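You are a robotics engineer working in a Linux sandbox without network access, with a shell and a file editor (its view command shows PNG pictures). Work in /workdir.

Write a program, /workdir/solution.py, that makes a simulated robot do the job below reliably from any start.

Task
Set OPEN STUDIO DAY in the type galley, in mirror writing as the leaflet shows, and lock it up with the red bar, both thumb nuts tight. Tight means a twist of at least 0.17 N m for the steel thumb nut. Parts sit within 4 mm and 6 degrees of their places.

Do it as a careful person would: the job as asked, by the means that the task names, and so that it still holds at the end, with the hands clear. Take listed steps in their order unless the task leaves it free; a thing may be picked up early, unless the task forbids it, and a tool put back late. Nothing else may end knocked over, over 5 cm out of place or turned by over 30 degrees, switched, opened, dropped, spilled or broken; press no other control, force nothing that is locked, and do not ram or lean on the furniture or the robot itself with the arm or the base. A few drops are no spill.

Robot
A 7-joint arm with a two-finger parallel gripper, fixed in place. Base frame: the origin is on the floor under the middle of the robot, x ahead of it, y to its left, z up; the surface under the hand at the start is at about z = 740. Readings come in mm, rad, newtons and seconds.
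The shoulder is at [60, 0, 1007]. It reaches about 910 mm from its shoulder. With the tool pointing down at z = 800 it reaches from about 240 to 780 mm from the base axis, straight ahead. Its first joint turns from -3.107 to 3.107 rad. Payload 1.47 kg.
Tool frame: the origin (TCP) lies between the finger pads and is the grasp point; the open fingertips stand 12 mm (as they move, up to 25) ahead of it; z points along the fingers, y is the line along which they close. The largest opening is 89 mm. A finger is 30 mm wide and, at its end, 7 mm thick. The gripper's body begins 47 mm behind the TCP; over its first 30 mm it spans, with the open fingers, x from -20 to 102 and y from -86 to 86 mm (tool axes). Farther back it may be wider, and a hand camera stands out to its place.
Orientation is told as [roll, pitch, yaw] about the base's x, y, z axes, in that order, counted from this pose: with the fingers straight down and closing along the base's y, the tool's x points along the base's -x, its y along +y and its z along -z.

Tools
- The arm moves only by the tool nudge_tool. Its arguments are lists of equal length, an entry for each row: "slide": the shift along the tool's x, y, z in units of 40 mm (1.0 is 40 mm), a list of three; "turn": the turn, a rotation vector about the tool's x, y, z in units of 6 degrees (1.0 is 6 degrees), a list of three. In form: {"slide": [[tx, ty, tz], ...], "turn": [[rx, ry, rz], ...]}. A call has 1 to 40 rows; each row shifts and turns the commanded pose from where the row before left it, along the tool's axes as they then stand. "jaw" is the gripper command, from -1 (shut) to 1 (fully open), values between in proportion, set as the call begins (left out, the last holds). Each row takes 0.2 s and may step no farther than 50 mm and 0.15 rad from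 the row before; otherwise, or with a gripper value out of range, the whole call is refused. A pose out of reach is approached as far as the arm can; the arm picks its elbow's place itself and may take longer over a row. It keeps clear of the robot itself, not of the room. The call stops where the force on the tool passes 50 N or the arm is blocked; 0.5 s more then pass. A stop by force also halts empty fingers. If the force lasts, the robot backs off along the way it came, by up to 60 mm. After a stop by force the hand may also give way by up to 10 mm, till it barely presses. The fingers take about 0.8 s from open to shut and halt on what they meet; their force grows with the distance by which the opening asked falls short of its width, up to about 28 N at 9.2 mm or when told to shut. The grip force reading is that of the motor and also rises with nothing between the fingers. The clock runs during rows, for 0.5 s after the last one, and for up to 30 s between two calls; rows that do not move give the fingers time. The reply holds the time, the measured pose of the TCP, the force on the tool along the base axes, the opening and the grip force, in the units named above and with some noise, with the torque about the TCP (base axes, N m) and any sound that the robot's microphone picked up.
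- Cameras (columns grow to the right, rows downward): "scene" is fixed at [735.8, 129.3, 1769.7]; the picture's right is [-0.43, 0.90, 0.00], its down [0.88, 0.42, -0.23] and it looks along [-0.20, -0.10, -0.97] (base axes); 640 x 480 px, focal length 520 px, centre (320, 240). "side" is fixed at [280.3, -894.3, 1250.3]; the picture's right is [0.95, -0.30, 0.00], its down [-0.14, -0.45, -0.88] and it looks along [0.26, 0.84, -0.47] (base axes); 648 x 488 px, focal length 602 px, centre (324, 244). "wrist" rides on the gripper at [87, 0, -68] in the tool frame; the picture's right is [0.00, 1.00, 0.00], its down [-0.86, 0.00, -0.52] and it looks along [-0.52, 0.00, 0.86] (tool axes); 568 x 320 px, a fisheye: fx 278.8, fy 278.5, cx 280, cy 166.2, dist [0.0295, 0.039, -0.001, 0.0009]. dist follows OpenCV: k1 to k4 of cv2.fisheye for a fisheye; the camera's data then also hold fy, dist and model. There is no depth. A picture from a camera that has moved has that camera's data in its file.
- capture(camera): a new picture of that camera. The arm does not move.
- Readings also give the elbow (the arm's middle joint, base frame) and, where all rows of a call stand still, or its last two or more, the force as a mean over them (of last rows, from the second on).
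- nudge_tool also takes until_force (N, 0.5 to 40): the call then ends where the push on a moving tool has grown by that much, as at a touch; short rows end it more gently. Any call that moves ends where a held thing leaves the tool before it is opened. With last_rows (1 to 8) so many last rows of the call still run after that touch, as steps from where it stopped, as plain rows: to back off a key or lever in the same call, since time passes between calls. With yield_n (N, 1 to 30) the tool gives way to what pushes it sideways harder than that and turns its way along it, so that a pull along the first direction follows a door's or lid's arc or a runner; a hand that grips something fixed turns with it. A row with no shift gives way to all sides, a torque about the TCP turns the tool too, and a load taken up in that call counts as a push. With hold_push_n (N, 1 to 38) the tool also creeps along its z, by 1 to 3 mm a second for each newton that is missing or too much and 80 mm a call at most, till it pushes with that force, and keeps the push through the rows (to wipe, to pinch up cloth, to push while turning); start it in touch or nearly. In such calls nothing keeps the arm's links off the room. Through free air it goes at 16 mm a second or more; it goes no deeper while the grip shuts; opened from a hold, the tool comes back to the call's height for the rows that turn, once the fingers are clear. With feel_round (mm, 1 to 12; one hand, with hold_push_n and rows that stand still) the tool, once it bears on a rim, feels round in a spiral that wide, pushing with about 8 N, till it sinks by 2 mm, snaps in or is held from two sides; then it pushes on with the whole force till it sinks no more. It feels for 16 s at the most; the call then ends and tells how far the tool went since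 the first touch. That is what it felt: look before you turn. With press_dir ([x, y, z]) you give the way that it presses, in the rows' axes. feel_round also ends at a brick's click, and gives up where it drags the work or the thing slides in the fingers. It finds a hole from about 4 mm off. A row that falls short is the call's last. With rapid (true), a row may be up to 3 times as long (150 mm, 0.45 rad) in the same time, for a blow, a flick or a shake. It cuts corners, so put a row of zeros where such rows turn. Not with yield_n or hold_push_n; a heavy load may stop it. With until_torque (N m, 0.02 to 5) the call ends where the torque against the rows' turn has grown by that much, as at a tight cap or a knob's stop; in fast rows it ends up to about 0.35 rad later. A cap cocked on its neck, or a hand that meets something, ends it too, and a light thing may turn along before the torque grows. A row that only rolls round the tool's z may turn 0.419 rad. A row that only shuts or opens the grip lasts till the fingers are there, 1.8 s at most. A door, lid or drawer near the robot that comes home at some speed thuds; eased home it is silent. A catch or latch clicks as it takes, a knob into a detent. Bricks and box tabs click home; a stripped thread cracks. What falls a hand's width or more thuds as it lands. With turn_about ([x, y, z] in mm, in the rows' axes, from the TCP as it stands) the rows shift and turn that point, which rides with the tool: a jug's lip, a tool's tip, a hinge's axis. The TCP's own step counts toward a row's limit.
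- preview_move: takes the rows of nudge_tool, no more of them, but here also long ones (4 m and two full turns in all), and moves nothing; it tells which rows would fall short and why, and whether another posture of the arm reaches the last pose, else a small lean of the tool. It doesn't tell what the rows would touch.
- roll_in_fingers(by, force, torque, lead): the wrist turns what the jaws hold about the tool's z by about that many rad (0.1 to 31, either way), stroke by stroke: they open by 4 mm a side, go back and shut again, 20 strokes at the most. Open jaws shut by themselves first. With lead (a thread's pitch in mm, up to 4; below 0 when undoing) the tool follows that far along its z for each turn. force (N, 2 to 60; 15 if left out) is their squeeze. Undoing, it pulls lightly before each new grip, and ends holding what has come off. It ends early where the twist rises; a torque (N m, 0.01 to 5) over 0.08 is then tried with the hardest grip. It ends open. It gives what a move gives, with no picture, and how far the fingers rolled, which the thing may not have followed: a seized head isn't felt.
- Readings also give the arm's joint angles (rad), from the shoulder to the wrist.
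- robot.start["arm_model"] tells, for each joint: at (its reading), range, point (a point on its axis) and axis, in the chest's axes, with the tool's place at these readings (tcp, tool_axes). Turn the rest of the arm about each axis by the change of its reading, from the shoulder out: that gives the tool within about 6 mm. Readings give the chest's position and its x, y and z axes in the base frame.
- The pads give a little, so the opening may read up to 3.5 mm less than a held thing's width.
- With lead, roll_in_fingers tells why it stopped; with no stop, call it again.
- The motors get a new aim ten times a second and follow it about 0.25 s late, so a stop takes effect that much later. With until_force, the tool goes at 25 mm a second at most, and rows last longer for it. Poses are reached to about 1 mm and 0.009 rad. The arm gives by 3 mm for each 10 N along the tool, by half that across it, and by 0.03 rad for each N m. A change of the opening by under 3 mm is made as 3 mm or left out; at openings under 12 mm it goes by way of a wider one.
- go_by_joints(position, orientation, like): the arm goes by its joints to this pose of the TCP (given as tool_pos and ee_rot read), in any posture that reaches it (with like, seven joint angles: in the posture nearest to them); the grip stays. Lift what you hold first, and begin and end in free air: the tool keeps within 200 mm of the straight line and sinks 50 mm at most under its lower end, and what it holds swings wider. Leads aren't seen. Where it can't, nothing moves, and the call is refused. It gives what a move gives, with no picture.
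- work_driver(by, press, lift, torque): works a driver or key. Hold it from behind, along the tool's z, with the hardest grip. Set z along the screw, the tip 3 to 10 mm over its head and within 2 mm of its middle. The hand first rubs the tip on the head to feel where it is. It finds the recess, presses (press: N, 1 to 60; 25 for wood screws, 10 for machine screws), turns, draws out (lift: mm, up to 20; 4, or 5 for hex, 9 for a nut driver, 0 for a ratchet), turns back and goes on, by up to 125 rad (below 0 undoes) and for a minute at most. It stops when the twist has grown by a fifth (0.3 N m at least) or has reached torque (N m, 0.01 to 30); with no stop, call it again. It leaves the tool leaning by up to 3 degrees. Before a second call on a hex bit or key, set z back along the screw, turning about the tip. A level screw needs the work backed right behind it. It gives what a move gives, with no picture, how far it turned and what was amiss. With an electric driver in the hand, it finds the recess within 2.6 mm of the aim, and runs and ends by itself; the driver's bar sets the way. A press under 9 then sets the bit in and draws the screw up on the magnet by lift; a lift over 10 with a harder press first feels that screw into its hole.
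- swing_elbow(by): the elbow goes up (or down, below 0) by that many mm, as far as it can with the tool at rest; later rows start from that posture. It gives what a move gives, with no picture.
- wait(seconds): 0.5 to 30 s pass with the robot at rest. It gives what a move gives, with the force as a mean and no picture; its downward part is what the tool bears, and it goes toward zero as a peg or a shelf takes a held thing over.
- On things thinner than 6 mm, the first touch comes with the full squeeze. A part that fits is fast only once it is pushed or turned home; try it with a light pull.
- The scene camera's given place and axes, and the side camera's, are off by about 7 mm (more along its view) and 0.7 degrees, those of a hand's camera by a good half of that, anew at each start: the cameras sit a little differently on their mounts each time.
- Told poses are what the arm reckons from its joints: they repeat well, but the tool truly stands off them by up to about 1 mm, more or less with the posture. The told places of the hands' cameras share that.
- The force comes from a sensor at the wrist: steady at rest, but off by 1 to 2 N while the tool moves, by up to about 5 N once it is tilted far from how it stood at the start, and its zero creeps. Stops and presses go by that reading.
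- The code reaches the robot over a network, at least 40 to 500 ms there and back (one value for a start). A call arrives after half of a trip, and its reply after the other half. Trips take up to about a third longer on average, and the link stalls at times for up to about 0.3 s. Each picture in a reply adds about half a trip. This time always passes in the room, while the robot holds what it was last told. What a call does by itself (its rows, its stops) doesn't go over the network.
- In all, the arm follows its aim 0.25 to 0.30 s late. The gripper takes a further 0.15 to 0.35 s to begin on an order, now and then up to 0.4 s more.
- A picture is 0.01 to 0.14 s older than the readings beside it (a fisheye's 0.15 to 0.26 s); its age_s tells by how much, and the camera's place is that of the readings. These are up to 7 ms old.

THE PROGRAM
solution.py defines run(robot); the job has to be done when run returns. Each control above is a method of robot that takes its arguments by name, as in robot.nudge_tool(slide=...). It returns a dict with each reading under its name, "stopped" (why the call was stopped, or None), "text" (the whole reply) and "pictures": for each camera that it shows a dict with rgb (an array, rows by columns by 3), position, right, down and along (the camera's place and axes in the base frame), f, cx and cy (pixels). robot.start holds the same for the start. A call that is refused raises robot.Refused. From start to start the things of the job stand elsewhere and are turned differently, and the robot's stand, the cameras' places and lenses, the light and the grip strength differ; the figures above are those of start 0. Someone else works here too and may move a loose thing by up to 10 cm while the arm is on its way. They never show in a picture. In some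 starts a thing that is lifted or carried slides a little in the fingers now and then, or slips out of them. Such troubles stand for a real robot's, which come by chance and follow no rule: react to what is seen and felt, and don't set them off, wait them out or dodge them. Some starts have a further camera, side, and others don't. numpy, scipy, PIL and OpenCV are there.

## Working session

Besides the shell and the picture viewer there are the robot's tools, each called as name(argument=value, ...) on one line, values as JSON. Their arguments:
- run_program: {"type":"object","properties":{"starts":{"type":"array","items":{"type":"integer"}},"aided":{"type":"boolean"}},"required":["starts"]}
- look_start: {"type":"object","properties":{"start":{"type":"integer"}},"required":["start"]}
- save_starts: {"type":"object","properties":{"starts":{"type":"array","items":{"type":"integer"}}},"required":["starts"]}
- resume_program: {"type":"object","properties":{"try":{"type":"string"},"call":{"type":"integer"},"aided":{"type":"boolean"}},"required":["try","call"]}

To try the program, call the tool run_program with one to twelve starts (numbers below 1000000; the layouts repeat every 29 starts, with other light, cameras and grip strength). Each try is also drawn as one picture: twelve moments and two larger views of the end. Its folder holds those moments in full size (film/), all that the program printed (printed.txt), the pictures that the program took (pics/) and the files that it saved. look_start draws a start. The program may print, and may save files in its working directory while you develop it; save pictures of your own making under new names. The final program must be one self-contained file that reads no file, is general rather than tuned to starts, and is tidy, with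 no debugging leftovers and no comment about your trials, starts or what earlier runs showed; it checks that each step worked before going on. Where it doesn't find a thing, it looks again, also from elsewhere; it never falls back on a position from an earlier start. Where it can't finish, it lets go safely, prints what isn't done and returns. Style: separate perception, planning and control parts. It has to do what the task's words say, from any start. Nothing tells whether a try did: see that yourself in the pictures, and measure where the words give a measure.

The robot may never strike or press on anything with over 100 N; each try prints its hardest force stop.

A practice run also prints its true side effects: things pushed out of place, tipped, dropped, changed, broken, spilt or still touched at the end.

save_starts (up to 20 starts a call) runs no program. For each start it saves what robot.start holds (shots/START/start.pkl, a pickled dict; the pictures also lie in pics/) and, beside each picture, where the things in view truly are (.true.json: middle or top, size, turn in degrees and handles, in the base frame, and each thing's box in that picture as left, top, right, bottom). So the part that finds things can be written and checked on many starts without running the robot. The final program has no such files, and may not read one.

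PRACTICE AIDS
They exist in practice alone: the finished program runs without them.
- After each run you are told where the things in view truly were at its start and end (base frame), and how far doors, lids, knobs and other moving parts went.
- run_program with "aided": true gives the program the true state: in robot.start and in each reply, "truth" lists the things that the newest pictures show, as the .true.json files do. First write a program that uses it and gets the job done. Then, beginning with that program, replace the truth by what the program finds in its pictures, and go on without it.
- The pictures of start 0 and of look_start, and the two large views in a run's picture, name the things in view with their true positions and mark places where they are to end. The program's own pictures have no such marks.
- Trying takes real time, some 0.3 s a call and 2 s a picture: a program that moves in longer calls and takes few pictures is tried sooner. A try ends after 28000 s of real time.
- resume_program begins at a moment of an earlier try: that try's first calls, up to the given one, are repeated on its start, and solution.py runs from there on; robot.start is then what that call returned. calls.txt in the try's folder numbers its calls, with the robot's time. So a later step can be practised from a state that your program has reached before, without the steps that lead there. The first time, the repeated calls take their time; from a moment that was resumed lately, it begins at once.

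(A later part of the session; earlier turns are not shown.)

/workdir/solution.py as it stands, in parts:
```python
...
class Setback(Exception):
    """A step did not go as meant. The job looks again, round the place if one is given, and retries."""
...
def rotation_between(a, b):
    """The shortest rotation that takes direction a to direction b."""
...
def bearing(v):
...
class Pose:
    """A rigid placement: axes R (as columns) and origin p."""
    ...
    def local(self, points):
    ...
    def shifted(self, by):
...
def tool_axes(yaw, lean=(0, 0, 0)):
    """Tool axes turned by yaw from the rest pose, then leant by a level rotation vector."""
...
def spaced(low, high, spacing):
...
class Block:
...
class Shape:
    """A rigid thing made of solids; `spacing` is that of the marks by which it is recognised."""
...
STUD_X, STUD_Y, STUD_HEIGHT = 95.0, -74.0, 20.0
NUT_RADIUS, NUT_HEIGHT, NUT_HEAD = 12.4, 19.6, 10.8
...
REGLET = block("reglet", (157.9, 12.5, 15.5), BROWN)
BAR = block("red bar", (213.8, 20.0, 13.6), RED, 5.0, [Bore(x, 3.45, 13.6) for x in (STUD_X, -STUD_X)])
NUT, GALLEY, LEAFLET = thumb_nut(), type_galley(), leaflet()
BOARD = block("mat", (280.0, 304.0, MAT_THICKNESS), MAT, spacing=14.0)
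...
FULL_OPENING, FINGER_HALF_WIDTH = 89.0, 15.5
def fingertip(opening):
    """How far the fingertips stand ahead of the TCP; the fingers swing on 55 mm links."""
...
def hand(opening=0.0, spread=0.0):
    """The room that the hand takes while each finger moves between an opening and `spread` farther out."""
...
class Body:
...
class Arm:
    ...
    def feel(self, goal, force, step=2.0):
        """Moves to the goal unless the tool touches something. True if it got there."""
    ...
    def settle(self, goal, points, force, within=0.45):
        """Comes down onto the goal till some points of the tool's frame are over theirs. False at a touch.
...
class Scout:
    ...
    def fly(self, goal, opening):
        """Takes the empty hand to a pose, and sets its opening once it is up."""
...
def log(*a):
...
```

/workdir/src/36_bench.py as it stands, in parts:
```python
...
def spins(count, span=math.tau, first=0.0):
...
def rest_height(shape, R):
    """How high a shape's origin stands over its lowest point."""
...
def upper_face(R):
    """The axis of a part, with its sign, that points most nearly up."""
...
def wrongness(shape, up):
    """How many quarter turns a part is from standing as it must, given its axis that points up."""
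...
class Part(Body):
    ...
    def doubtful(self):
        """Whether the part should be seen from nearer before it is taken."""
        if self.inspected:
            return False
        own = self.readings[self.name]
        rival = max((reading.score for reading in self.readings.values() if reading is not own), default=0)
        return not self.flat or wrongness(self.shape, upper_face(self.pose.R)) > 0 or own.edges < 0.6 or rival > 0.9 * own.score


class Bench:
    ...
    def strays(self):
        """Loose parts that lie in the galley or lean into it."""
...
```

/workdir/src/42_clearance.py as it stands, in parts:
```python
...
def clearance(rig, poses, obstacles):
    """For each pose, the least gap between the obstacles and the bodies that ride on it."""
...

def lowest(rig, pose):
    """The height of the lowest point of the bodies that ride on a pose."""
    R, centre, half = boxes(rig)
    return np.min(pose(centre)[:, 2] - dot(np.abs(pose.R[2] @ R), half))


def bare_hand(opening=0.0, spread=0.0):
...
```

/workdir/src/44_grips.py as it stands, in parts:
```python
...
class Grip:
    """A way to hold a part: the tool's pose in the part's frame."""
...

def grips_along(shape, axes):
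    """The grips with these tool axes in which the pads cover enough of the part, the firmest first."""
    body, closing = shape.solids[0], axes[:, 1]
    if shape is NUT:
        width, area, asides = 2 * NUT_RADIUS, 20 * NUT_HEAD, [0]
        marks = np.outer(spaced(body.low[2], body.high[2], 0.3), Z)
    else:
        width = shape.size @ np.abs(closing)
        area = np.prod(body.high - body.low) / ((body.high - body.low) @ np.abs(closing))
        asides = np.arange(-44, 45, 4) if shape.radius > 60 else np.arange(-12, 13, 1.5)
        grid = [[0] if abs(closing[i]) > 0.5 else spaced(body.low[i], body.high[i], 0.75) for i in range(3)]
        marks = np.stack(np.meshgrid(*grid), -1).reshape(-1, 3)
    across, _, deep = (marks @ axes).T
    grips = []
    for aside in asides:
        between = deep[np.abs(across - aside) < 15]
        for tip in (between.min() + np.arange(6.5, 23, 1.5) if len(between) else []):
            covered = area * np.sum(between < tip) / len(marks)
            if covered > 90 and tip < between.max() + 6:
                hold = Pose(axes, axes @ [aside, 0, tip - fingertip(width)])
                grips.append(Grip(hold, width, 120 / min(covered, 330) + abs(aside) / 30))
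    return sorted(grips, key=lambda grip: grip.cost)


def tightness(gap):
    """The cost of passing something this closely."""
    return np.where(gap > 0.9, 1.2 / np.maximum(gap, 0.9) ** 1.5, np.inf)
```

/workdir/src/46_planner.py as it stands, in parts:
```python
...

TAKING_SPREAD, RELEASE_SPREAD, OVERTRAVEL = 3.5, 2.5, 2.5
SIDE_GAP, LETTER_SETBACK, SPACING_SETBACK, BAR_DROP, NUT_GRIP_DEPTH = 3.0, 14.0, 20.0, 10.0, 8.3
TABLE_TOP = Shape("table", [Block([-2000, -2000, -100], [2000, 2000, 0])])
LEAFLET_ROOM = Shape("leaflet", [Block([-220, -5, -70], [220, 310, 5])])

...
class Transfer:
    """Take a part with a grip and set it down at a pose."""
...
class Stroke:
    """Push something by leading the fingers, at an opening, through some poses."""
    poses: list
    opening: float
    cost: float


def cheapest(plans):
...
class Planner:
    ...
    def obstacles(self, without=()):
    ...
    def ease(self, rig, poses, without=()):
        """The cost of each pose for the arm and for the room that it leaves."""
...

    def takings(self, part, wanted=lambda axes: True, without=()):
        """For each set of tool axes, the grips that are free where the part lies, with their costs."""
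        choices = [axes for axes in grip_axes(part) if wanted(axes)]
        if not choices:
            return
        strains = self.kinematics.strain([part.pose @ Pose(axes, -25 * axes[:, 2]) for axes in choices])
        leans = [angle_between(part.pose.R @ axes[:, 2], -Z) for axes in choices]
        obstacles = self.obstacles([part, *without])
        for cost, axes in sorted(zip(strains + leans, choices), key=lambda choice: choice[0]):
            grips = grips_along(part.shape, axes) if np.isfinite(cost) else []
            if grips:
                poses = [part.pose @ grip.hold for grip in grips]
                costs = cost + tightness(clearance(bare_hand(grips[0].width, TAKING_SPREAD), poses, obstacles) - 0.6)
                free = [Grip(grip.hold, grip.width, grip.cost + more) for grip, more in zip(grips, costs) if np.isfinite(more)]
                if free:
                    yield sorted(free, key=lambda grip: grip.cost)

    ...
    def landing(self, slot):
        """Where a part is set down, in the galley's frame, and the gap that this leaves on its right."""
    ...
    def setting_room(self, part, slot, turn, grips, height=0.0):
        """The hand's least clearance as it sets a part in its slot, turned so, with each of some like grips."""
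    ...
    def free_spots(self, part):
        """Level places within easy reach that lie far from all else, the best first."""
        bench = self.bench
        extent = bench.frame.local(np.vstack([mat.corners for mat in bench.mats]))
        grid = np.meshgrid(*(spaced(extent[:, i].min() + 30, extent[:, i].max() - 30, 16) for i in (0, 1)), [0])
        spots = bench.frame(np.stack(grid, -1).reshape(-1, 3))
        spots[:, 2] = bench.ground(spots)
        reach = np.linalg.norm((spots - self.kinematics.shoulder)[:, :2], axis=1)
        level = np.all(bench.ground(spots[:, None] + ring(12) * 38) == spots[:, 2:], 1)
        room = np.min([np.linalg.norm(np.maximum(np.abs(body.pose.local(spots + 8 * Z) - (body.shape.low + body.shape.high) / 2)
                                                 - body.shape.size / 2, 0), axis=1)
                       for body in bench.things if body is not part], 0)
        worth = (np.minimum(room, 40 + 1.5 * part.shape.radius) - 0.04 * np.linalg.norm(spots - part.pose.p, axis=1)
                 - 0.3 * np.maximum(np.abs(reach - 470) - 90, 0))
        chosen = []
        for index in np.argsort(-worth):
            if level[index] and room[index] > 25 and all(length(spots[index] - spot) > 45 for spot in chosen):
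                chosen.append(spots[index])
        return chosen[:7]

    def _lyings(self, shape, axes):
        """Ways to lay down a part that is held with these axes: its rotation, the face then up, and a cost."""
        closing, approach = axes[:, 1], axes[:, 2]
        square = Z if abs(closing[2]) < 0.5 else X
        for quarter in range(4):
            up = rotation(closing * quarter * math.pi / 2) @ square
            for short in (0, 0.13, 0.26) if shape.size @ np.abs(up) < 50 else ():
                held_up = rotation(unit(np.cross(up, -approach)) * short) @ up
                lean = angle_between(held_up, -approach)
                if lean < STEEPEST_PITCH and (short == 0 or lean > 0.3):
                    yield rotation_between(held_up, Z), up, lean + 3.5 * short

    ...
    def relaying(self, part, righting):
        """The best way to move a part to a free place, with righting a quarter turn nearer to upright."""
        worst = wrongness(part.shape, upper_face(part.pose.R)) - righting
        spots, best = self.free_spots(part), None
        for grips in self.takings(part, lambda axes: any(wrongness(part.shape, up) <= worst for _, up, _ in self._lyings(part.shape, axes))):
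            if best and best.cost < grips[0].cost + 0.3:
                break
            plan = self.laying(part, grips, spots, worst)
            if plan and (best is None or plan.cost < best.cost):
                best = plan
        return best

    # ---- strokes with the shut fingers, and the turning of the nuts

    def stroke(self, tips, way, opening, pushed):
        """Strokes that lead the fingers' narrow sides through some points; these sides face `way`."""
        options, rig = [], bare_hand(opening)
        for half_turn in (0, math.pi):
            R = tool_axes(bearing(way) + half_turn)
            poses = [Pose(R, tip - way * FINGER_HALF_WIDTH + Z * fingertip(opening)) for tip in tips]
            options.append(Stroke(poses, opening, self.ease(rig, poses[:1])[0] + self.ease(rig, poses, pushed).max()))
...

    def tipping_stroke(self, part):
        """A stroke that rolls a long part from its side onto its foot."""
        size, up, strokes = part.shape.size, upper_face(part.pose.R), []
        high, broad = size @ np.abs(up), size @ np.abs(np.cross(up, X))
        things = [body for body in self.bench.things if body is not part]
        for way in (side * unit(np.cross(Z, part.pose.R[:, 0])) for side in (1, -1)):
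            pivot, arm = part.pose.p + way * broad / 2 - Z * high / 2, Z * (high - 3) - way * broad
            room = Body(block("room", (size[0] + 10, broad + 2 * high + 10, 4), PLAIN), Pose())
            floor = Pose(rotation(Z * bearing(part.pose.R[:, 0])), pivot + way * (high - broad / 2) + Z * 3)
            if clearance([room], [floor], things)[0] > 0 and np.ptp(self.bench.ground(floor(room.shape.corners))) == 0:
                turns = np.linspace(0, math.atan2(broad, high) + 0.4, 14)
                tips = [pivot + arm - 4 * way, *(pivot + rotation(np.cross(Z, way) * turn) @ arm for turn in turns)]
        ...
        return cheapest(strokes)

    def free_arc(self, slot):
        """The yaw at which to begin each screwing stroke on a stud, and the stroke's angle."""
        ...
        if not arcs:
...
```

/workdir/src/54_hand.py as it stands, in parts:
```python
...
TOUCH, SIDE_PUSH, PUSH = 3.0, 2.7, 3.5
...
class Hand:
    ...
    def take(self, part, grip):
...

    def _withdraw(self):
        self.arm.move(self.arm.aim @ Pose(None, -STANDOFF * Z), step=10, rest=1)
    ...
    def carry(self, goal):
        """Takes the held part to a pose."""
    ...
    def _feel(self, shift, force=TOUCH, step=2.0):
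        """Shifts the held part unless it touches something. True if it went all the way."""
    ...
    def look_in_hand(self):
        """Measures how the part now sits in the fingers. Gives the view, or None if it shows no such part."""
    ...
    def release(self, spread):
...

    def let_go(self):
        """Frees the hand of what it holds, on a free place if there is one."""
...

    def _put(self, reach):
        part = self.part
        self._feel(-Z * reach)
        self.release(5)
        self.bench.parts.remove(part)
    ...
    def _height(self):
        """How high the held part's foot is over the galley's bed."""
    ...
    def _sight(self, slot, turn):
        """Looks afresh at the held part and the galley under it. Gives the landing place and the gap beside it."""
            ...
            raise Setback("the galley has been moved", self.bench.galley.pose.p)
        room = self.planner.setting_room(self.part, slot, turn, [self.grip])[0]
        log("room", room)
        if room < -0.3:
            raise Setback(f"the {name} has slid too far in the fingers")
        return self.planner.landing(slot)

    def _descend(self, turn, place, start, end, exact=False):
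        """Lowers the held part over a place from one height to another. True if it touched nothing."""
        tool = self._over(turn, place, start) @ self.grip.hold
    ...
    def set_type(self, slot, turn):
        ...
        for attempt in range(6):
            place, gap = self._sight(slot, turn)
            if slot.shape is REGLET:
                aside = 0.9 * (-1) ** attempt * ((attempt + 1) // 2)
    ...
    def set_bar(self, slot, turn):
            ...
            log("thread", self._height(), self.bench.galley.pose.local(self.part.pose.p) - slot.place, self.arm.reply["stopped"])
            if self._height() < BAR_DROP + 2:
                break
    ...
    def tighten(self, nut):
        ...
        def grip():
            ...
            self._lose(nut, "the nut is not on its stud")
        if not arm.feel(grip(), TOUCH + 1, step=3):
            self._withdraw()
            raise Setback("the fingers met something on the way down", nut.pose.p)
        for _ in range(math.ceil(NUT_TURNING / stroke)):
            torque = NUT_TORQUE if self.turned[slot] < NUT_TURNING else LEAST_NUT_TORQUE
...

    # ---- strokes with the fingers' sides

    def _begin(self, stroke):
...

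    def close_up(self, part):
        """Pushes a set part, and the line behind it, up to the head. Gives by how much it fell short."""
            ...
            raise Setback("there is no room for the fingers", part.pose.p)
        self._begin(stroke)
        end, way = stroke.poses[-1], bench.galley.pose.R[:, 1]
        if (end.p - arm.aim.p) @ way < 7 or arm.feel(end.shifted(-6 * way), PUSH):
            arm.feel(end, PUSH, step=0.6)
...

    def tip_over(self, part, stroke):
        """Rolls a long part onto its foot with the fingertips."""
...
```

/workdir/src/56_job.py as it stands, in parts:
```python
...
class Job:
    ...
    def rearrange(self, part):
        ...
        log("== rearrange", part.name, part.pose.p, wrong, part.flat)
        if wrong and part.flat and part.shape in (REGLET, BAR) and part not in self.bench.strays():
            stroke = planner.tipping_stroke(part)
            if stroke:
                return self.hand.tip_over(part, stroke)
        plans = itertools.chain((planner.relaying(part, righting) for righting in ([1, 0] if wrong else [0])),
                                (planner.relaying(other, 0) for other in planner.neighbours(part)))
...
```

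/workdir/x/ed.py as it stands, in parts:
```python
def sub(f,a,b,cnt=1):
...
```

```bash
cd /workdir && cat x/dev.py x/mkres.py x/dbg.py x/ed.py x/mv.sh x/b1.py; cat x/sim2d.py | head -80; ls runs | tail -30; du -sh runs; df -h . | tail -1
```

```text
import sys,pickle,time,glob,os
for f in sorted(glob.glob('/workdir/src/*.py')): exec(compile(open(f).read(),f,'exec'))
from mont import mont
def log(*a): pass
np.set_printoptions(precision=2,suppress=True,linewidth=200)
def toolpose(o): return Pose(Rotation.from_euler('xyz',o['ee_rot']).as_matrix()@POINTING_DOWN,o['tool_pos'])
def load(k):
    S=pickle.load(open(f'/workdir/data/d{k}.pkl','rb')); st=pickle.load(open(f'/workdir/shots/{k}/start.pkl','rb'))
    cam=Camera(st['pictures']['wrist'],toolpose(st)); V=[]
    for s in S:
        if s['cam']=='wrist': v=View(cam,s['pic'],toolpose(s['o']),s['o']['gripper_width'] or -1.8); v.tag=s['tag']; v.truth=s['truth']; V.append(v)
    return cam,V,st
def bgr(v,g=0.7): return (255*(np.clip(v.colour[:,:,::-1],0,255)/255.)**g).astype('uint8')
def draw(v,bodies,z=2,g=0.7,box=None,label=False,others=()):
    im=cv2.resize(bgr(v,g),None,fx=z,fy=z,interpolation=cv2.INTER_CUBIC)
    for b in bodies:
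        for u in v.project(b.pose(visible_edges(v,b,others)['point'])): cv2.circle(im,tuple(np.int32((u+.5)*z*8-4)),5,(255,0,255),-1,cv2.LINE_AA,3)
        if label: cv2.putText(im,b.name[:2],tuple(np.int32(np.clip(v.project(b.pose.p+20*Z)*z,-99,9999))),0,0.5,(0,255,255),1)
    if box is not None:
        u=np.int32(v.project(np.array(box[0],float))*z); h=int(box[1]*z)
        im=cv2.getRectSubPix(im,(2*h,2*h),(float(u[0]),float(u[1])))
    return im
def rload(run,n):
    d=pickle.load(open(f'/workdir/runs/{run}/v{n:03d}.pkl','rb')); pic=dict(d['pic']); pic['rgb']=cv2.imdecode(pic['rgb'],1)
    tool=Pose(*d['tool']); cam=Camera(pic,tool); cam.balance=d['balance']; s=d['state']; cam.mount=Pose(*s['mount'])
    v=View(cam,pic,tool,d['opening']); v.truth=d['truth']; v.pic=pic
    B=Bench(); B.table=s['table']; B.frame=s['frame'] and Pose(*s['frame']); B.mats=[Body(BOARD,Pose(R,p)) for _,R,p in s['mats']]
    if s['galley']: B.galley=Body(GALLEY,Pose(*s['galley'][1:]))
    if s['leaflet']: B.leaflet=Body(LEAFLET,Pose(*s['leaflet'][1:]))
    B.parts=[Part(SHAPES[nm],Pose(R,p),[v],{},flat,None if k is None else SLOTS[k]) for nm,R,p,flat,k in s['parts']]
    return v,B
def inhand(v,B): return min(B.parts,key=lambda p:length(p.pose.p-v.tool.p))
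def tname(t):
    n=t['name']
    if 'letter' in n: return n.split()[2].upper()
    for k,o in (('narrow','narrow quad'),('wide','wide quad'),('reglet','reglet'),('bar','red bar'),('nut','nut'),('galley','galley')):
        if k in n: return o
def cmp(v,B,only=None):
    G=B.galley.pose
    for t in v.truth or []:
        nm=tname(t); c=np.array(t['centre'])
        if nm=='galley': print('  galley',G.p+8*Z-c,np.degrees(bearing(G.R[:,0])),t['yaw']); continue
        P=[p for p in B.parts if p.name==nm]
        if not P: continue
        p=min(P,key=lambda p:length(p.pose.p-c))
        if only is None or only(p): print('  ',nm,'est',G.local(p.pose.p),'true',G.local(c),'tilt',t['tilt'],'yaw',t['yaw'])
def rviews(run,ns):
    out=[rload(run,n) for n in ns]; cam=out[0][0].camera
    for v,_ in out: v.camera=cam
    return [v for v,_ in out],out[-1][1]
def rplanner(run,n):
    v,B=rload(run,n); k=int(run.split('start')[1])%29
    st=pickle.load(open(f'/workdir/shots/{k}/start.pkl','rb'))
    return v,B,Planner(B,Kinematics(st),v.camera)
# usage: mkres.py run view body.py  -> x/extra.py : restores the job's state and runs body(job)
import sys,pickle,base64,zlib,cv2,numpy as np
run,n,body=sys.argv[1],int(sys.argv[2]),sys.argv[3]
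d=pickle.load(open(f'/workdir/runs/{run}/v{n:03d}.pkl','rb')); k=int(run.split('start')[1])%29
st=pickle.load(open(f'/workdir/shots/{k}/start.pkl','rb'))
pic=dict(d['pic']); pic['rgb']=None
blob=dict(state=d['state'],balance=d['balance'],pic=pic,start={q:st[q] for q in ('arm_model','chest axes','chest position')})
open('/workdir/x/extra.py','w').write(f'''
import base64,zlib
_B=pickle.loads(zlib.decompress(base64.b64decode({base64.b64encode(zlib.compress(pickle.dumps(blob)))!r})))
def _restore(robot):
    r=_Robot(robot); r.start=dict(robot.start); r.start.update(_B['start'])
    pic=dict(_B['pic']); pic['rgb']=np.full((320,568,3),99,np.uint8); r.start['pictures']=dict(wrist=pic)
    j=Job(r); s=_B['state']; B=j.bench; cam=j.scout.camera; cam.balance=_B['balance']; cam.mount=Pose(*s['mount'])
    B.table=s['table']; B.frame=Pose(*s['frame']); B.mats=[Body(BOARD,Pose(R,p)) for _,R,p in s['mats']]
    B.galley=Body(GALLEY,Pose(*s['galley'][1:])); B.leaflet=Body(LEAFLET,Pose(*s['leaflet'][1:]))
    B.parts=[Part(SHAPES[nm],Pose(R,p),[],{{}},flat,None if k is None else SLOTS[k],inspected=True) for nm,R,p,flat,k in s['parts']]
    for p in B.parts: p.readings={{p.name:Reading(p,1000,0.7,True)}}
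    return j
def truths(j,word): return [t for t in j.robot.last.get('truth') or [] if word in t['name']]
{open(body).read()}
def run(robot):
    try: body(_restore(robot))
    except Exception: log('CRASH'); _L.write(traceback.format_exc()); _L.flush(); _print(traceback.format_exc()[-600:])
    log('DONE real',time.time()-_S['t'],'cpu',time.process_time())
''')


# ---- development only
import pickle, time, traceback
np.set_printoptions(precision=2,suppress=True,linewidth=220)
def _f(x):
    if isinstance(x,(float,np.floating)): return f'{x:.3f}' if abs(x)<0.2 else f'{x:.2f}'
    if isinstance(x,np.ndarray): return '['+' '.join(_f(float(v)) for v in x.ravel())+']'
    if isinstance(x,(tuple,list)): return '('+' '.join(_f(v) for v in x)+')'
    return 'TOUCH' if 'force on the tool changed' in str(x) else str(x)[:70]
_L=open('log.txt','w'); _C=open('moves.txt','w'); _S=dict(n=0,job=None,calls=0,t=time.time())
def log(*a):
    j=_S['job']; _L.write(f"{_S['calls']} {j.arm.reply['clock'] if j else 0:.0f} "+' '.join(_f(x) for x in a)+'\n'); _L.flush()
_print=print
def print(*a): _print(*a); log('PRINT',*a)
class _Robot:
    def __init__(s,r): s.r=r; s.start=r.start; s.Refused=r.Refused; s.last=None
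    def __getattr__(s,n):
        def f(**k):
            _S['calls']+=1
            try: o=getattr(s.r,n)(**k)
            except s.Refused as e: _S['calls']-=1; log('REFUSED',n,str(e)[:70],str(e)[70:140]); raise
            if n=='capture': s.last=o
            else:
                j=_S['job']; g=j and j.bench.galley
                _C.write(f"{_S['calls']} {o['clock']:.0f} R{time.time()-_S['t']:.0f} {n[:5]} {_f(np.array(o['tool_pos']))} g{_f(g.pose.local(o['tool_pos'])) if g else ''} r{_f(np.array(o['ee_rot']))} f{_f(np.array(o['force']))} t{_f(np.array(o['wrist_torque']))} w{o['gripper_width']} j{_f(np.array(o['joint angles']))} n{len(k.get('slide',[]))} {[q for q in o if q.startswith('stopped in')] or ''}\n"); _C.flush()
            if o.get('stopped') and 'force on the tool changed' not in o['stopped']: log('STOP',n,o['stopped'][:70],o['stopped'][70:140],o['stopped'][140:])
            for key in o:
                if key not in _KEYS and not key.startswith(('joints allow','stopped in row')): log('KEY',key,o[key])
            return o
        return f
_KEYS={'stopped','clock','tool_pos','ee_rot','force','mean force','wrist_torque','gripper_width','grip_force','joint angles','elbow','chest position','chest axes','fingers rolled','strokes','text','pictures','truth','taken'}
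def _state():
    j=_S['job']; B=j.bench; t=lambda b:(b.name,b.pose.R,b.pose.p)
    return dict(parts=[(*t(p),p.flat,SLOTS.index(p.slot) if p.slot else None) for p in B.parts],galley=B.galley and t(B.galley),leaflet=B.leaflet and t(B.leaflet),mats=[t(m) for m in B.mats],
        table=B.table,frame=B.frame and (B.frame.R,B.frame.p),mount=(j.scout.camera.mount.R,j.scout.camera.mount.p),calls=_S['calls'])
_look=Scout.look
def look(s):
    v=_look(s); o=s.robot.last; _S['n']+=1; pic=dict(o['pictures']['wrist']); pic['rgb']=cv2.imencode('.png',pic['rgb'])[1]
    pickle.dump(dict(pic=pic,tool=(v.tool.R,v.tool.p),opening=v.opening,balance=s.camera.balance,truth=o.get('truth'),state=_state()),open(f"v{_S['n']:03d}.pkl",'wb')); log('view',_S['n']); return v
Scout.look=look
_work=Job.work
def work(s):
    B=s.bench; log('SURVEY table',B.table,'mount',s.scout.camera.mount.p,'missing',dict(B.missing),'real',time.time()-_S['t'])
    _work(s)
    log('END',[(p.name[:2],B.offset(p)[0][:2]) for p in B.set_parts],[p.name for p in B.parts if not p.slot])
Job.work=work
_init=Job.__init__
def init(s,r): _init(s,r); _S['job']=s
Job.__init__=init
_run=run
def run(robot):
    try: _run(_Robot(robot))
    except Exception: log('CRASH'); _L.write(traceback.format_exc()); _L.flush(); _print(traceback.format_exc()[-600:])
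    log('DONE real',time.time()-_S['t'],'cpu',time.process_time())
def sub(f,a,b,cnt=1):
    f=f if '/' in f else '/workdir/src/'+f
    s=open(f).read(); assert a in s,(f,a); open(f,'w').write(s.replace(a,b) if cnt==0 else s.replace(a,b,cnt))
def between(f,a,b,new):
    f=f if '/' in f else '/workdir/src/'+f
    s=open(f).read(); i=s.index(a); j=s.index(b,i) if b else len(s); open(f,'w').write(s[:i]+new+s[j:])
# run first last : compact listing
awk -v a=$2 -v b=$3 '$1>=a && $1<=b' /workdir/runs/$1/moves.txt | sed -E 's/ R[0-9]+//; s/ t\[[^]]*\]//' | sed -E "s/ (${4:-g})\[[^]]*\]//g" | sed -E 's/(\.[0-9])0+\b/\1/g'
def body(j):
    arm,B=j.arm,j.bench
    def now(p=(477,172,755.)):
        j.scout.look()
        return min(truths(j,'reglet'),key=lambda t:length(np.array(t['centre'])-p))
    j.scout.look_at(np.array((477,172,755.)),200,1); t=now()
    for depth,pre,gain,sg,pad in [(5,3,1.0,-1,1),(5,3,0.8,1,1),(3.5,3,1.0,-1,0)]:
        c=np.array(t['centre'],float); high,broad=(12.5,15.5) if t['tilt']>45 else (15.5,12.5); c[2]=749+high/2
        way=heading(math.radians(t['yaw'])+math.pi/2); way*=np.sign(way[1])*sg
        pivot=c+way*(broad/2+pre)-Z*high/2; a=Z*(high-depth)-way*broad
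        arc=[rotation(np.cross(Z,way)*turn)@a for turn in np.linspace(0,math.atan2(broad,high)+0.3,15)]
        tips=[pivot+a-(4+pre)*way,pivot+a-pre/2*way]+[pivot+q+Z*(q[2]-a[2])*(gain-1) for q in arc]
        R=tool_axes(bearing(way)+pad*math.pi/2); R2=tool_axes(bearing(way)+pad*math.pi/2+math.pi)
        R=min((R,R2),key=lambda R:abs(rotation_vector(R.T@arm.aim.R)[2])); opening=44
        poses=[Pose(R,tip+way*(opening/2 if pad else -15)+Z*fingertip(opening)) for tip in tips]
        j.scout.fly(poses[0].shifted(Z*28),opening); arm.feel(poses[0],4,3); _print('case',depth,gain,pad)
        for k in range(1,17,2):
            arm.follow(poses[k:k+2]); t=now(); tip=arm.pose([0,0,fingertip(opening)])-way*(opening/2 if pad else -15)
            _print('   tip %.1f %.1f'%((tip-c)@way+broad/2,tip[2]-749),'part',round((t['centre']-c)@way),t['foot_top_z'],t['tilt'])
        arm.move(arm.aim.shifted(Z*40),step=10); t=now(); _print(t['centre'],t['tilt'])
import numpy as np, itertools,sys
def sim(e,W,mu,tip,rate,push=0.,roll=0.,T=0.9,dt=4e-5,damp=1.0):
    # box 15.5x12.5 (mm), mat x<0 top 9; fingers centred at e, tips `tip` above mat, opening to W at `rate` mm/s each
    n=len(e); a,b=7.75,6.25; I=(a*a+b*b)/3; g=9810.
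    p=np.c_[e,np.full(n,9+b+0.3)]; th=np.zeros(n); v=np.zeros((n,2)); w=np.zeros(n); k=4e5; c=2*np.sqrt(k)*0.5*damp
    C=np.array([[a,b],[-a,b],[-a,-b],[a,-b]])
    for s in range(int(T/dt)):
        t=s*dt; half=np.minimum(a+0.05+rate*t,W/2); x0=e+push*np.clip((t-0.35)/0.4,0,1)
        co,si=np.cos(th),np.sin(th); F=np.zeros((n,2)); F[:,1]=-g; M=np.zeros(n)
        def hit(r,nrm,d):
            nonlocal F,M
            on=d>0; vel=v+w[:,None]*np.c_[-r[:,1],r[:,0]]; vn=(vel*nrm).sum(1); tg=np.c_[-nrm[:,1],nrm[:,0]]; vt=(vel*tg).sum(1)
            fn=np.maximum(k*d-c*vn,0)*on; ft=-np.clip(3000*vt,-mu*fn,mu*fn); f=fn[:,None]*nrm+ft[:,None]*tg; F+=f; M+=r[:,0]*f[:,1]-r[:,1]*f[:,0]
        up=np.tile([0.,1],(n,1)); rt=np.tile([1.,0],(n,1))
        for q in C:
            r=np.c_[co*q[0]-si*q[1],si*q[0]+co*q[1]]; P=p+r
            hit(r,up,-P[:,1])
            dx,dy=-P[:,0],9-P[:,1]; hit(r,np.where((dx<dy)[:,None],rt,up),np.minimum(dx,dy))
            for sg in (1,-1):
                dx,dy=sg*(P[:,0]-x0)-half,P[:,1]-9-tip; hit(r,np.where((dx<dy)[:,None],-sg*rt,-up),np.minimum(np.minimum(dx,dy),7-dx))
        for P in (np.tile([0.,9],(n,1)),np.c_[x0+half,9+tip],np.c_[x0-half,9+tip]):
            r=P-p; lx,ly=co*r[:,0]+si*r[:,1],-si*r[:,0]+co*r[:,1]; dx,dy=a-abs(lx),b-abs(ly)
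            nx,ny=np.where(dx<dy,-np.sign(lx),0),np.where(dx<dy,0,-np.sign(ly)); hit(r,np.c_[co*nx-si*ny,si*nx+co*ny],np.minimum(dx,dy))
        v+=F*dt; w+=M/I*dt; p+=v*dt; th+=w*dt
    return -np.degrees(th),p
if __name__=='__main__':
    es,Ws,mus,tips=(1,2,3,4,5,6),(21,24,27,30,36),(0.25,0.45,0.7),(2,5)
    G=np.array(list(itertools.product(tips,Ws,mus,es)),float)
    th,p=sim(G[:,3],G[:,1],G[:,2],G[:,0],50.,T=0.6)
    th=th.reshape(2,5,3,6); x=p[:,0].reshape(2,5,3,6)
    for i,tp in enumerate(tips):
        for j,W in enumerate(Ws): print('tip',tp,'W',W,' | '.join(' '.join('%4.0f'%q for q in th[i,j,m]) for m in range(3)),' x',np.round(x[i,j,1]))
008_start0
009_start1
009_start19
009_start2
009_start20
009_start21
009_start24
009_start26
009_start28
009_start4
010_start0
011_start0
012_start0
013_start0
014_start0
015_start0
015_start1
016_start0
016_start16
016_start19
016_start2
016_start20
016_start21
016_start24
016_start26
016_start28
016_start5
017_start19
018_start19
019_start19
1.6G	runs
/dev/vda        252G  3.3G   78G   5% /
```

```bash
cd /workdir && cat > x/m1.py <<'E'
import cv2,numpy as np,glob
ims=[]
for k in (19,24,2,28,9,17):
    f=glob.glob(f'shots/{k}/pics/*scene.png')[0]; im=cv2.imread(f); im=cv2.resize(im,(480,360),interpolation=cv2.INTER_AREA); cv2.putText(im,str(k),(5,25),0,0.8,(0,255,255),2); ims.append(im)
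cv2.imwrite('x/o.jpg',np.vstack([np.hstack(ims[:3]),np.hstack(ims[3:])]))
E
python x/m1.py; cat src/20_solids.py | head -70
```

```text
# =============================================================================
# Solid models: what a thing looks like from any side
# =============================================================================

PLAIN, WOOD, INK, BROWN, RED, BRASS, MAT, STEEL, DARK, PAPER, PRINT = MATERIALS = range(11)

EDGE = np.dtype([("point", float, 3), ("along", float, 3), ("face", float, 3), ("other", float, 3),
                 ("margin", float), ("material", int), ("weight", float)])


def edge_samples(points, face, inward, other, material, margin=0.0, weight=1.0):
    """Points on a border of a face. They show where both `face` and `other` face the eye."""
    samples = np.zeros(len(points), EDGE)
    samples["point"], samples["face"], samples["other"] = points, face, other
    samples["along"] = np.cross(face, inward)
    samples["margin"], samples["material"], samples["weight"] = margin, material, weight
    return samples


def corner_samples(points, a, b, material, crease=0.5):
    """A right-angled edge between faces a and b: as the outline of either, or as a crease."""
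    return [edge_samples(points, a, -b, -b, material), edge_samples(points, b, -a, -a, material),
            edge_samples(points, a, -b, b, PLAIN, 0.15, crease)]


def spaced(low, high, spacing):
    count = max(2, round((high - low) / spacing))
    return low + (high - low) * (np.arange(count) + 0.5) / count


def ring(count):
    angles = np.arange(count) * math.tau / count
    return np.stack([np.cos(angles), np.sin(angles), np.zeros(count)], 1)


class Block:
    def __init__(self, low, high, material=PLAIN):
        self.low, self.high = np.minimum(low, high) * 1.0, np.maximum(low, high) * 1.0
        self.material = material

    def edges(self, spacing):
        found, axes = [], np.eye(3)
        for i, j, k in ((0, 1, 2), (1, 2, 0), (2, 0, 1)):
            line = np.outer(spaced(self.low[i], self.high[i], spacing), axes[i])
            for a, b in itertools.product((axes[j], -axes[j]), (axes[k], -axes[k])):
                corner = np.where(a + b > 0, self.high, self.low) * np.abs(a + b)
                found += corner_samples(corner + line, a, b, self.material)
        return found

    def span(self, origin, ray):
        """Where rays enter and leave the bounding box."""
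        a, b = (self.low - origin) / ray, (self.high - origin) / ray
        near, far = np.minimum(a, b), np.maximum(a, b)
        return (np.maximum(np.maximum(near[:, 0], near[:, 1]), np.maximum(near[:, 2], 0)),
                np.minimum(np.minimum(far[:, 0], far[:, 1]), far[:, 2]))

    def trace(self, origin, ray):
        enter, leave = self.span(origin, ray)
        return np.where(enter < leave, enter, np.inf)


class Drum(Block):
    """An upright cylinder."""

    def __init__(self, x, y, radius, bottom, top, material=PLAIN):
        super().__init__([x - radius, y - radius, bottom], [x + radius, y + radius, top], material)
        self.centre, self.radius = np.array([x, y, 0.0]), radius

    def edges(self, spacing):
        found, out = [], ring(max(8, round(math.tau * self.radius / spacing)))
```

View /workdir/x/o.jpg

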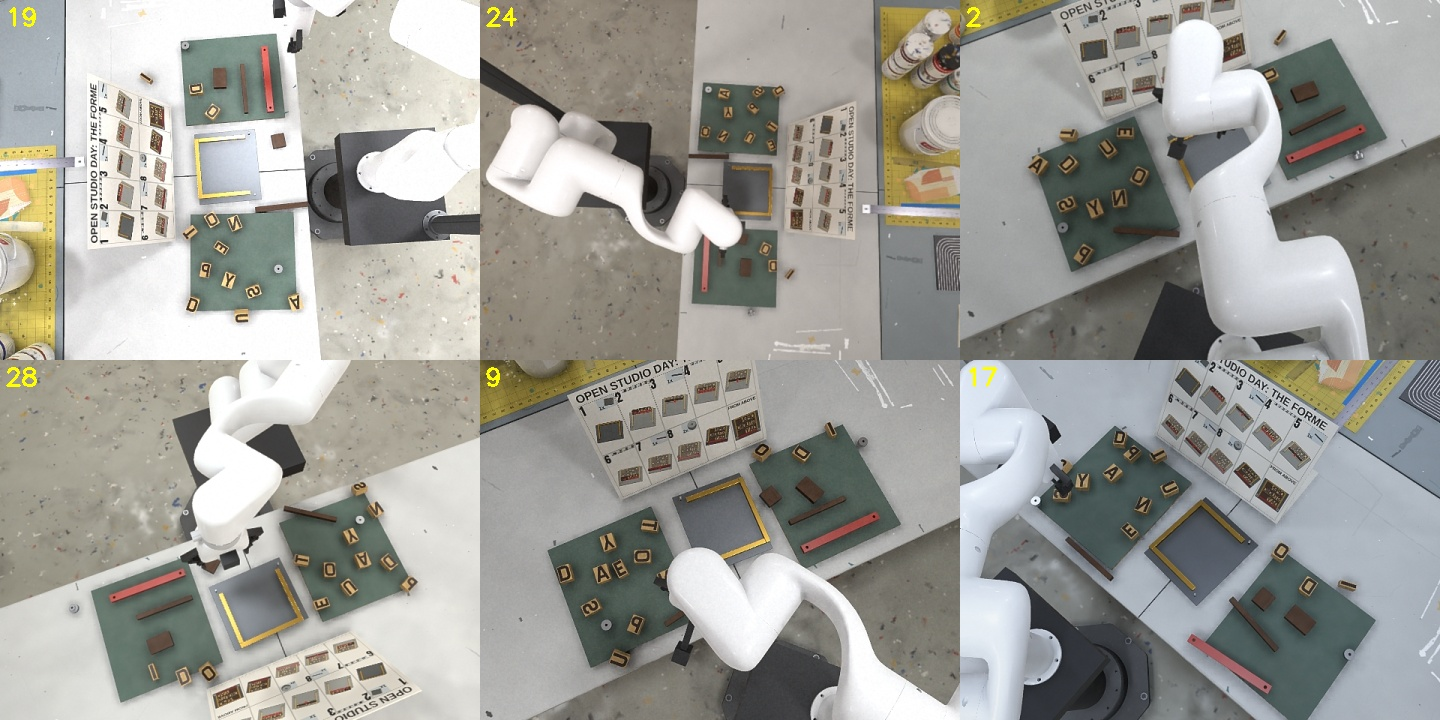

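```bash
cd /workdir && cat > x/e1.py <<'E'
exec(open('/workdir/x/ed.py').read())
# grips: shallow ones for relaying, nut asides
between('44_grips.py','def grips_along','def tightness','''def grips_along(shape, axes, shallow):
    """The grips with these tool axes in which the pads cover enough of the part, the firmest first."""
    body, closing = shape.solids[0], axes[:, 1]
    if shape is NUT:
        width, area, pad = 2 * NUT_RADIUS, 20 * NUT_HEAD, 12
        asides = [0] if abs(axes[2, 2]) > 0.999 else np.arange(-9, 10, 3)
        marks = np.outer(spaced(body.low[2], body.high[2], 0.3), Z)
    else:
        width, pad = shape.size @ np.abs(closing), 15
        area = np.prod(body.high - body.low) / ((body.high - body.low) @ np.abs(closing))
        asides = np.arange(-44, 45, 4) if shape.radius > 60 else np.arange(-12, 13, 1.5)
        grid = [[0] if abs(closing[i]) > 0.5 else spaced(body.low[i], body.high[i], 0.75) for i in range(3)]
        marks = np.stack(np.meshgrid(*grid), -1).reshape(-1, 3)
    across, _, deep = (marks @ axes).T
    depths, grips = np.r_[[4.3] if shallow else [], np.arange(6.5, 23, 1.5)], []
    for aside in asides:
        between = deep[np.abs(across - aside) < pad]
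        for tip in (between.min() + depths if len(between) else []):
            covered = area * np.sum(between < tip) / len(marks)
            if covered > 90 and tip < between.max() + 6:
                hold = Pose(axes, axes @ [aside, 0, tip - fingertip(width)])
                grips.append(Grip(hold, width, 120 / min(covered, 330) + abs(aside) / 30))
    return sorted(grips, key=lambda grip: grip.cost)


''')
sub('46_planner.py','def takings(self, part, wanted=lambda axes: True, without=()):','def takings(self, part, wanted, shallow=False):')
sub('46_planner.py','obstacles = self.obstacles([part, *without])','obstacles = self.obstacles([part])')
sub('46_planner.py','grips_along(part.shape, axes) if','grips_along(part.shape, axes, shallow) if')
sub('46_planner.py','''        for grips in self.takings(part, lambda axes: any(wrongness(part.shape, up) <= worst for _, up, _ in self._lyings(part.shape, axes))):
''','''
        def suits(axes):
            return any(wrongness(part.shape, up) <= worst for _, up, _ in self._lyings(part.shape, axes))

        for grips in self.takings(part, suits, shallow=True):
''')
sub('46_planner.py','for short in (0, 0.13, 0.26) if shape.size @ np.abs(up) < 50 else ():','for short in (0, 0.13, 0.26, 0.39)[:3 + (shape is NUT)] if shape.size @ np.abs(up) < 50 else ():')
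sub('46_planner.py','Block([-220, -5, -70], [220, 310, 5])','Block([-215, -5, -70], [215, 305, 5])')
between('46_planner.py','    def tipping_stroke','    def free_arc','')
sub('46_planner.py','''    # ---- strokes with the shut fingers''','''    def tipping(self, part):
        """A way to lay a long part over a mat's edge, from where it rolls off its side onto its foot."""
        bench, shape = self.bench, part.shape
        lying = Pose(rotation_between(upper_face(part.pose.R), Z))
        goals = [Pose(mat.pose.R @ side, mat.pose(side @ [along, reach + OVERHANG, BOARD.high[2]]))
                 for mat in bench.mats for side in spins(4) if (mat.pose.R @ side @ Y) @ bench.frame.R[:, 0] > -0.5
                 for span, reach in [np.abs(side.T @ BOARD.high)[:2]]
                 for along in spaced(-1, 1, 0.25) * max(0, span - shape.high[0])]
        room = [Body(Shape("room", [Block([shape.low[0] - 5, -20, 0], [shape.high[0] + 5, 40, 10])]), Pose())]
        things = [body for body in bench.things if body is not part]
        goals = [goal @ Pose(spin, Z * rest_height(shape, lying.R)) @ lying
                 for goal, gap in zip(goals, clearance(room, goals, things)) if gap > 1 for spin in spins(2)]
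        plans = []
        for grips in self.takings(part, lambda axes: (lying.R @ axes)[2, 2] < -0.98, shallow=True) if goals else []:
            costs = self.ease(bare_hand(grips[0].width, ROLLING_SPREAD), [goal @ grips[0].hold for goal in goals], [part])
            costs += [self.crowding(goal, things) for goal in goals]
            plans.append(Transfer(part, grips[0], goals[costs.argmin()], grips[0].cost + costs.min()))
        return cheapest(plans)

    def crowding(self, pose, things):
        return 30 / (10 + min(distance_to(body, pose.p[None])[0] for body in things))

    # ---- strokes with the shut fingers''')
sub('46_planner.py','''        room = np.min([np.linalg.norm(np.maximum(np.abs(body.pose.local(spots + 8 * Z) - (body.shape.low + body.shape.high) / 2)
                                                 - body.shape.size / 2, 0), axis=1)
                       for body in bench.things if body is not part], 0)
''','''        room = room_round(spots + 8 * Z, [body for body in bench.things if body is not part])
''')
sub('46_planner.py','''            costs += [self.crowding(goal, things) for goal in goals]
''','''            costs += 30 / (10 + room_round([goal.p for goal in goals], things))
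''')
between('46_planner.py','    def crowding','    # ---- strokes with the shut','')
sub('42_clearance.py','def lowest(','''def room_round(points, bodies):
    """How far each point is from the nearest of some bodies."""
    gaps = [np.maximum(body.shape.low - local, local - body.shape.high) for body in bodies for local in [body.pose.local(points)]]
    return np.linalg.norm(np.maximum(gaps, 0), axis=-1).min(0)


def lowest(''')
sub('46_planner.py','TAKING_SPREAD, RELEASE_SPREAD, OVERTRAVEL = 3.5, 2.5, 2.5','TAKING_SPREAD, RELEASE_SPREAD, ROLLING_SPREAD, OVERTRAVEL, OVERHANG = 3.5, 2.5, 8.5, 2.5, 3.5')
between('46_planner.py','    # ---- strokes with the shut fingers','    def free_arc','''    # ---- pushing lines home, and turning the nuts

    def closing_stroke(self, part):
        """A stroke with the fingers' narrow sides that pushes a set part, and what stands behind it, up to the head."""
        galley, way = self.bench.galley.pose, self.bench.galley.pose.R[:, 1]
        pushed = [other for other in self.bench.parts if other.slot]
        front = min(galley.local(other.corners)[:, 1].min() for other in pushed)
        x, end = galley.local(part.pose.p)[0], part.slot.place[1] - part.shape.high[1] + OVERTRAVEL
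        opening, strokes = 70 if part.shape is REGLET else 0, []
        places = galley([[x, y - FINGER_HALF_WIDTH, 6 + fingertip(opening)] for y in (front - 5, end)])
        for half_turn in (0, math.pi):
            poses = [Pose(tool_axes(bearing(way) + half_turn), place) for place in places]
            cost = self.ease(bare_hand(opening), poses[:1])[0] + self.ease(bare_hand(opening), poses, pushed).max()
            strokes.append(Stroke(*poses, opening, cost))
        return cheapest(strokes)

''')
sub('46_planner.py','''    """Push something by leading the fingers, at an opening, through some poses."""
    poses: list
''','''    """Push something by leading the fingers, at an opening, from one pose to another."""
    start: Pose
    end: Pose
''')
# hand
between('54_hand.py','    def tip_over',None,'')
between('54_hand.py','    # ---- strokes with the fingers','    def close_up','    # ---- pushing lines home\n\n')
sub('54_hand.py','''        self._begin(stroke)
        end, way = stroke.poses[-1], bench.galley.pose.R[:, 1]
''','''        self.scout.fly(stroke.start.shifted(Z * 28), stroke.opening)
        self._come_down(stroke.start)
        end, way = stroke.end, bench.galley.pose.R[:, 1]
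''')
sub('54_hand.py','''        if not arm.feel(grip(), TOUCH + 1, step=3):
            self._withdraw()
            raise Setback("the fingers met something on the way down", nut.pose.p)
''','''        self._come_down(grip())
''')
sub('54_hand.py','''    def _withdraw(self):''','''    def _come_down(self, goal):
        if not self.arm.feel(goal, TOUCH + 1, step=3):
            self._withdraw()
            raise Setback("the fingers met something on the way down", goal.p)

    def _withdraw(self):''')
sub('54_hand.py','''    def let_go(self):''','''    def tip_over(self, goal):
        """Lays the held part over a mat's edge and opens just so far that it rolls a quarter turn."""
        self.carry(goal.shifted(Z * 12))
        self.look_in_hand()
        self.arm.settle(goal.shifted(Z * 3) @ self.grip.hold, self.grip.hold.local(self.part.shape.corners), TOUCH, 0.8)
        self._put(8, ROLLING_SPREAD)

    def let_go(self):''')
sub('54_hand.py','''    def _put(self, reach):
        part = self.part
        self._feel(-Z * reach)
        self.release(5)''','''    def _put(self, reach, spread=5):
        part = self.part
        self._feel(-Z * reach)
        self.release(spread)''')
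sub('54_hand.py','''        room = self.planner.setting_room(self.part, slot, turn, [self.grip])[0]
        log("room", room)
        if room < -0.3:
            raise Setback(f"the {name} has slid too far in the fingers")
        return self.planner.landing(slot)
''','''        room = self.planner.setting_room(self.part, slot, turn, [self.grip])[0]
        lift = np.clip(1.2 - room, 0, 5) if slot.shape is BAR else 0
        log("room", room)
        if self.planner.setting_room(self.part, slot, turn, [self.grip], lift)[0] < -0.3:
            raise Setback(f"the {name} has slid too far in the fingers")
        place, gap = self.planner.landing(slot)
        return place + Z * lift, gap
''')
sub('54_hand.py','''            self._sight(slot, turn)
            self._descend(turn, slot.place + aside, STUD_HEIGHT + 2.5, BAR_DROP, exact=True)''','''            drop = self._sight(slot, turn)[0][2] - slot.place[2]
            self._descend(turn, slot.place + aside, STUD_HEIGHT + 2.5, drop, exact=True)''')
sub('54_hand.py','if self._height() < BAR_DROP + 2:','if self._height() < drop + 2:')
s=open('/workdir/src/54_hand.py').read().rstrip('\n')+'\n\n\n'; open('/workdir/src/54_hand.py','w').write(s)
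sub('56_job.py','''        if wrong and part.flat and part.shape in (REGLET, BAR) and part not in self.bench.strays():
            stroke = planner.tipping_stroke(part)
            if stroke:
                return self.hand.tip_over(part, stroke)
''','''        plan = planner.tipping(part) if wrong and part.flat and part.shape in (REGLET, BAR) else None
        if plan:
            self.hand.take(plan.part, plan.grip)
            return self.hand.tip_over(plan.goal)
''')
sub('36_bench.py','''            return False
        part.pose = pose
        return True
''','''            return False
        if part.shape is NUT:
            pose = Pose(rotation_between(part.pose.R[:, 2], pose.R[:, 2]) @ part.pose.R, pose.p)
        part.pose = pose
        return True
''')
E
python x/e1.py && bash build.sh && python -c "import ast;ast.parse(open('solution.py').read())" && grep -n "rearrange\|PRINT" runs/016_start28/log.txt | head -20; grep -n "rearrange" -B3 runs/016_start19/log.txt | head -20;  grep -n "rearrange" -B3 runs/016_start2/log.txt | head -8; grep -n "rearrange" -B3 runs/016_start24/log.txt | head -8
```

```text
151:195 379 PRINT Setback: the U is not where it was.
224:266 531 == rearrange O [645.70 -279.34 759.15] 0 False
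405:537 1167 == rearrange nut [355.84 -570.43 750.20] 2 True
418:565 1236 == rearrange nut [377.32 -454.03 759.20] 2 True
432:592 1304 == rearrange nut [377.47 -454.29 759.20] 2 True
447:619 1369 == rearrange nut [378.11 -455.00 759.20] 2 True
462:646 1429 == rearrange nut [377.19 -455.01 759.20] 2 True
477:673 1494 == rearrange nut [377.30 -454.59 759.20] 2 True
492:700 1560 == rearrange nut [377.13 -454.93 759.20] 2 True
507:727 1627 == rearrange nut [376.66 -455.40 759.20] 2 True
523:755 1694 == rearrange nut [377.29 -455.34 759.20] 2 True
536:782 1762 == rearrange nut [377.11 -454.97 759.20] 2 True
551:809 1829 == rearrange nut [377.05 -454.84 759.20] 2 True
566:836 1895 == rearrange nut [376.65 -454.38 759.20] 2 True
577:858 1953 PRINT Not done: the nut of line 7 is not set.
97-122 236 KEY out of reach, approached as far as the arm can row 1
98-124 245 view 29
99-124 245 == slot 5 reglet [361.13 87.84 746.51] None
100:124 245 == rearrange reglet [361.13 87.84 746.51] 1 True
--
117-150 294 view 36
118-152 300 view 37
119-152 300 == slot 5 reglet [477.22 173.09 755.51] None
120:152 300 == rearrange reglet [477.22 173.09 755.51] 1 True
--
131-169 344 view 42
132-171 350 view 43
133-171 350 == slot 5 reglet [476.86 172.30 755.51] None
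134:171 350 == rearrange reglet [476.86 172.30 755.51] 1 True
--
145-188 393 view 48
146-190 399 view 49
147-190 399 == slot 5 reglet [477.06 172.26 755.51] None
148:190 399 == rearrange reglet [477.06 172.26 755.51] 1 True
--
132-172 298 KEY out of reach, approached as far as the arm can row 1
133-174 305 view 36
134-174 305 == slot 7 T [404.03 584.30 757.15] None
135:174 305 == rearrange T [404.03 584.30 757.15] 0 False
--
198-254 440 view 52
199-256 444 view 53
200-256 444 == slot 10 I [869.41 177.38 751.79] None
94-120 220 elbow 21.98 0.99
95-122 226 view 29
96-122 226 == slot 5 reglet [410.97 88.09 745.99] None
97:122 226 == rearrange reglet [410.97 88.09 745.99] 1 True
--
113-148 270 view 36
114-150 274 view 37
115-150 274 == slot 5 reglet [561.87 254.18 754.99] None
```

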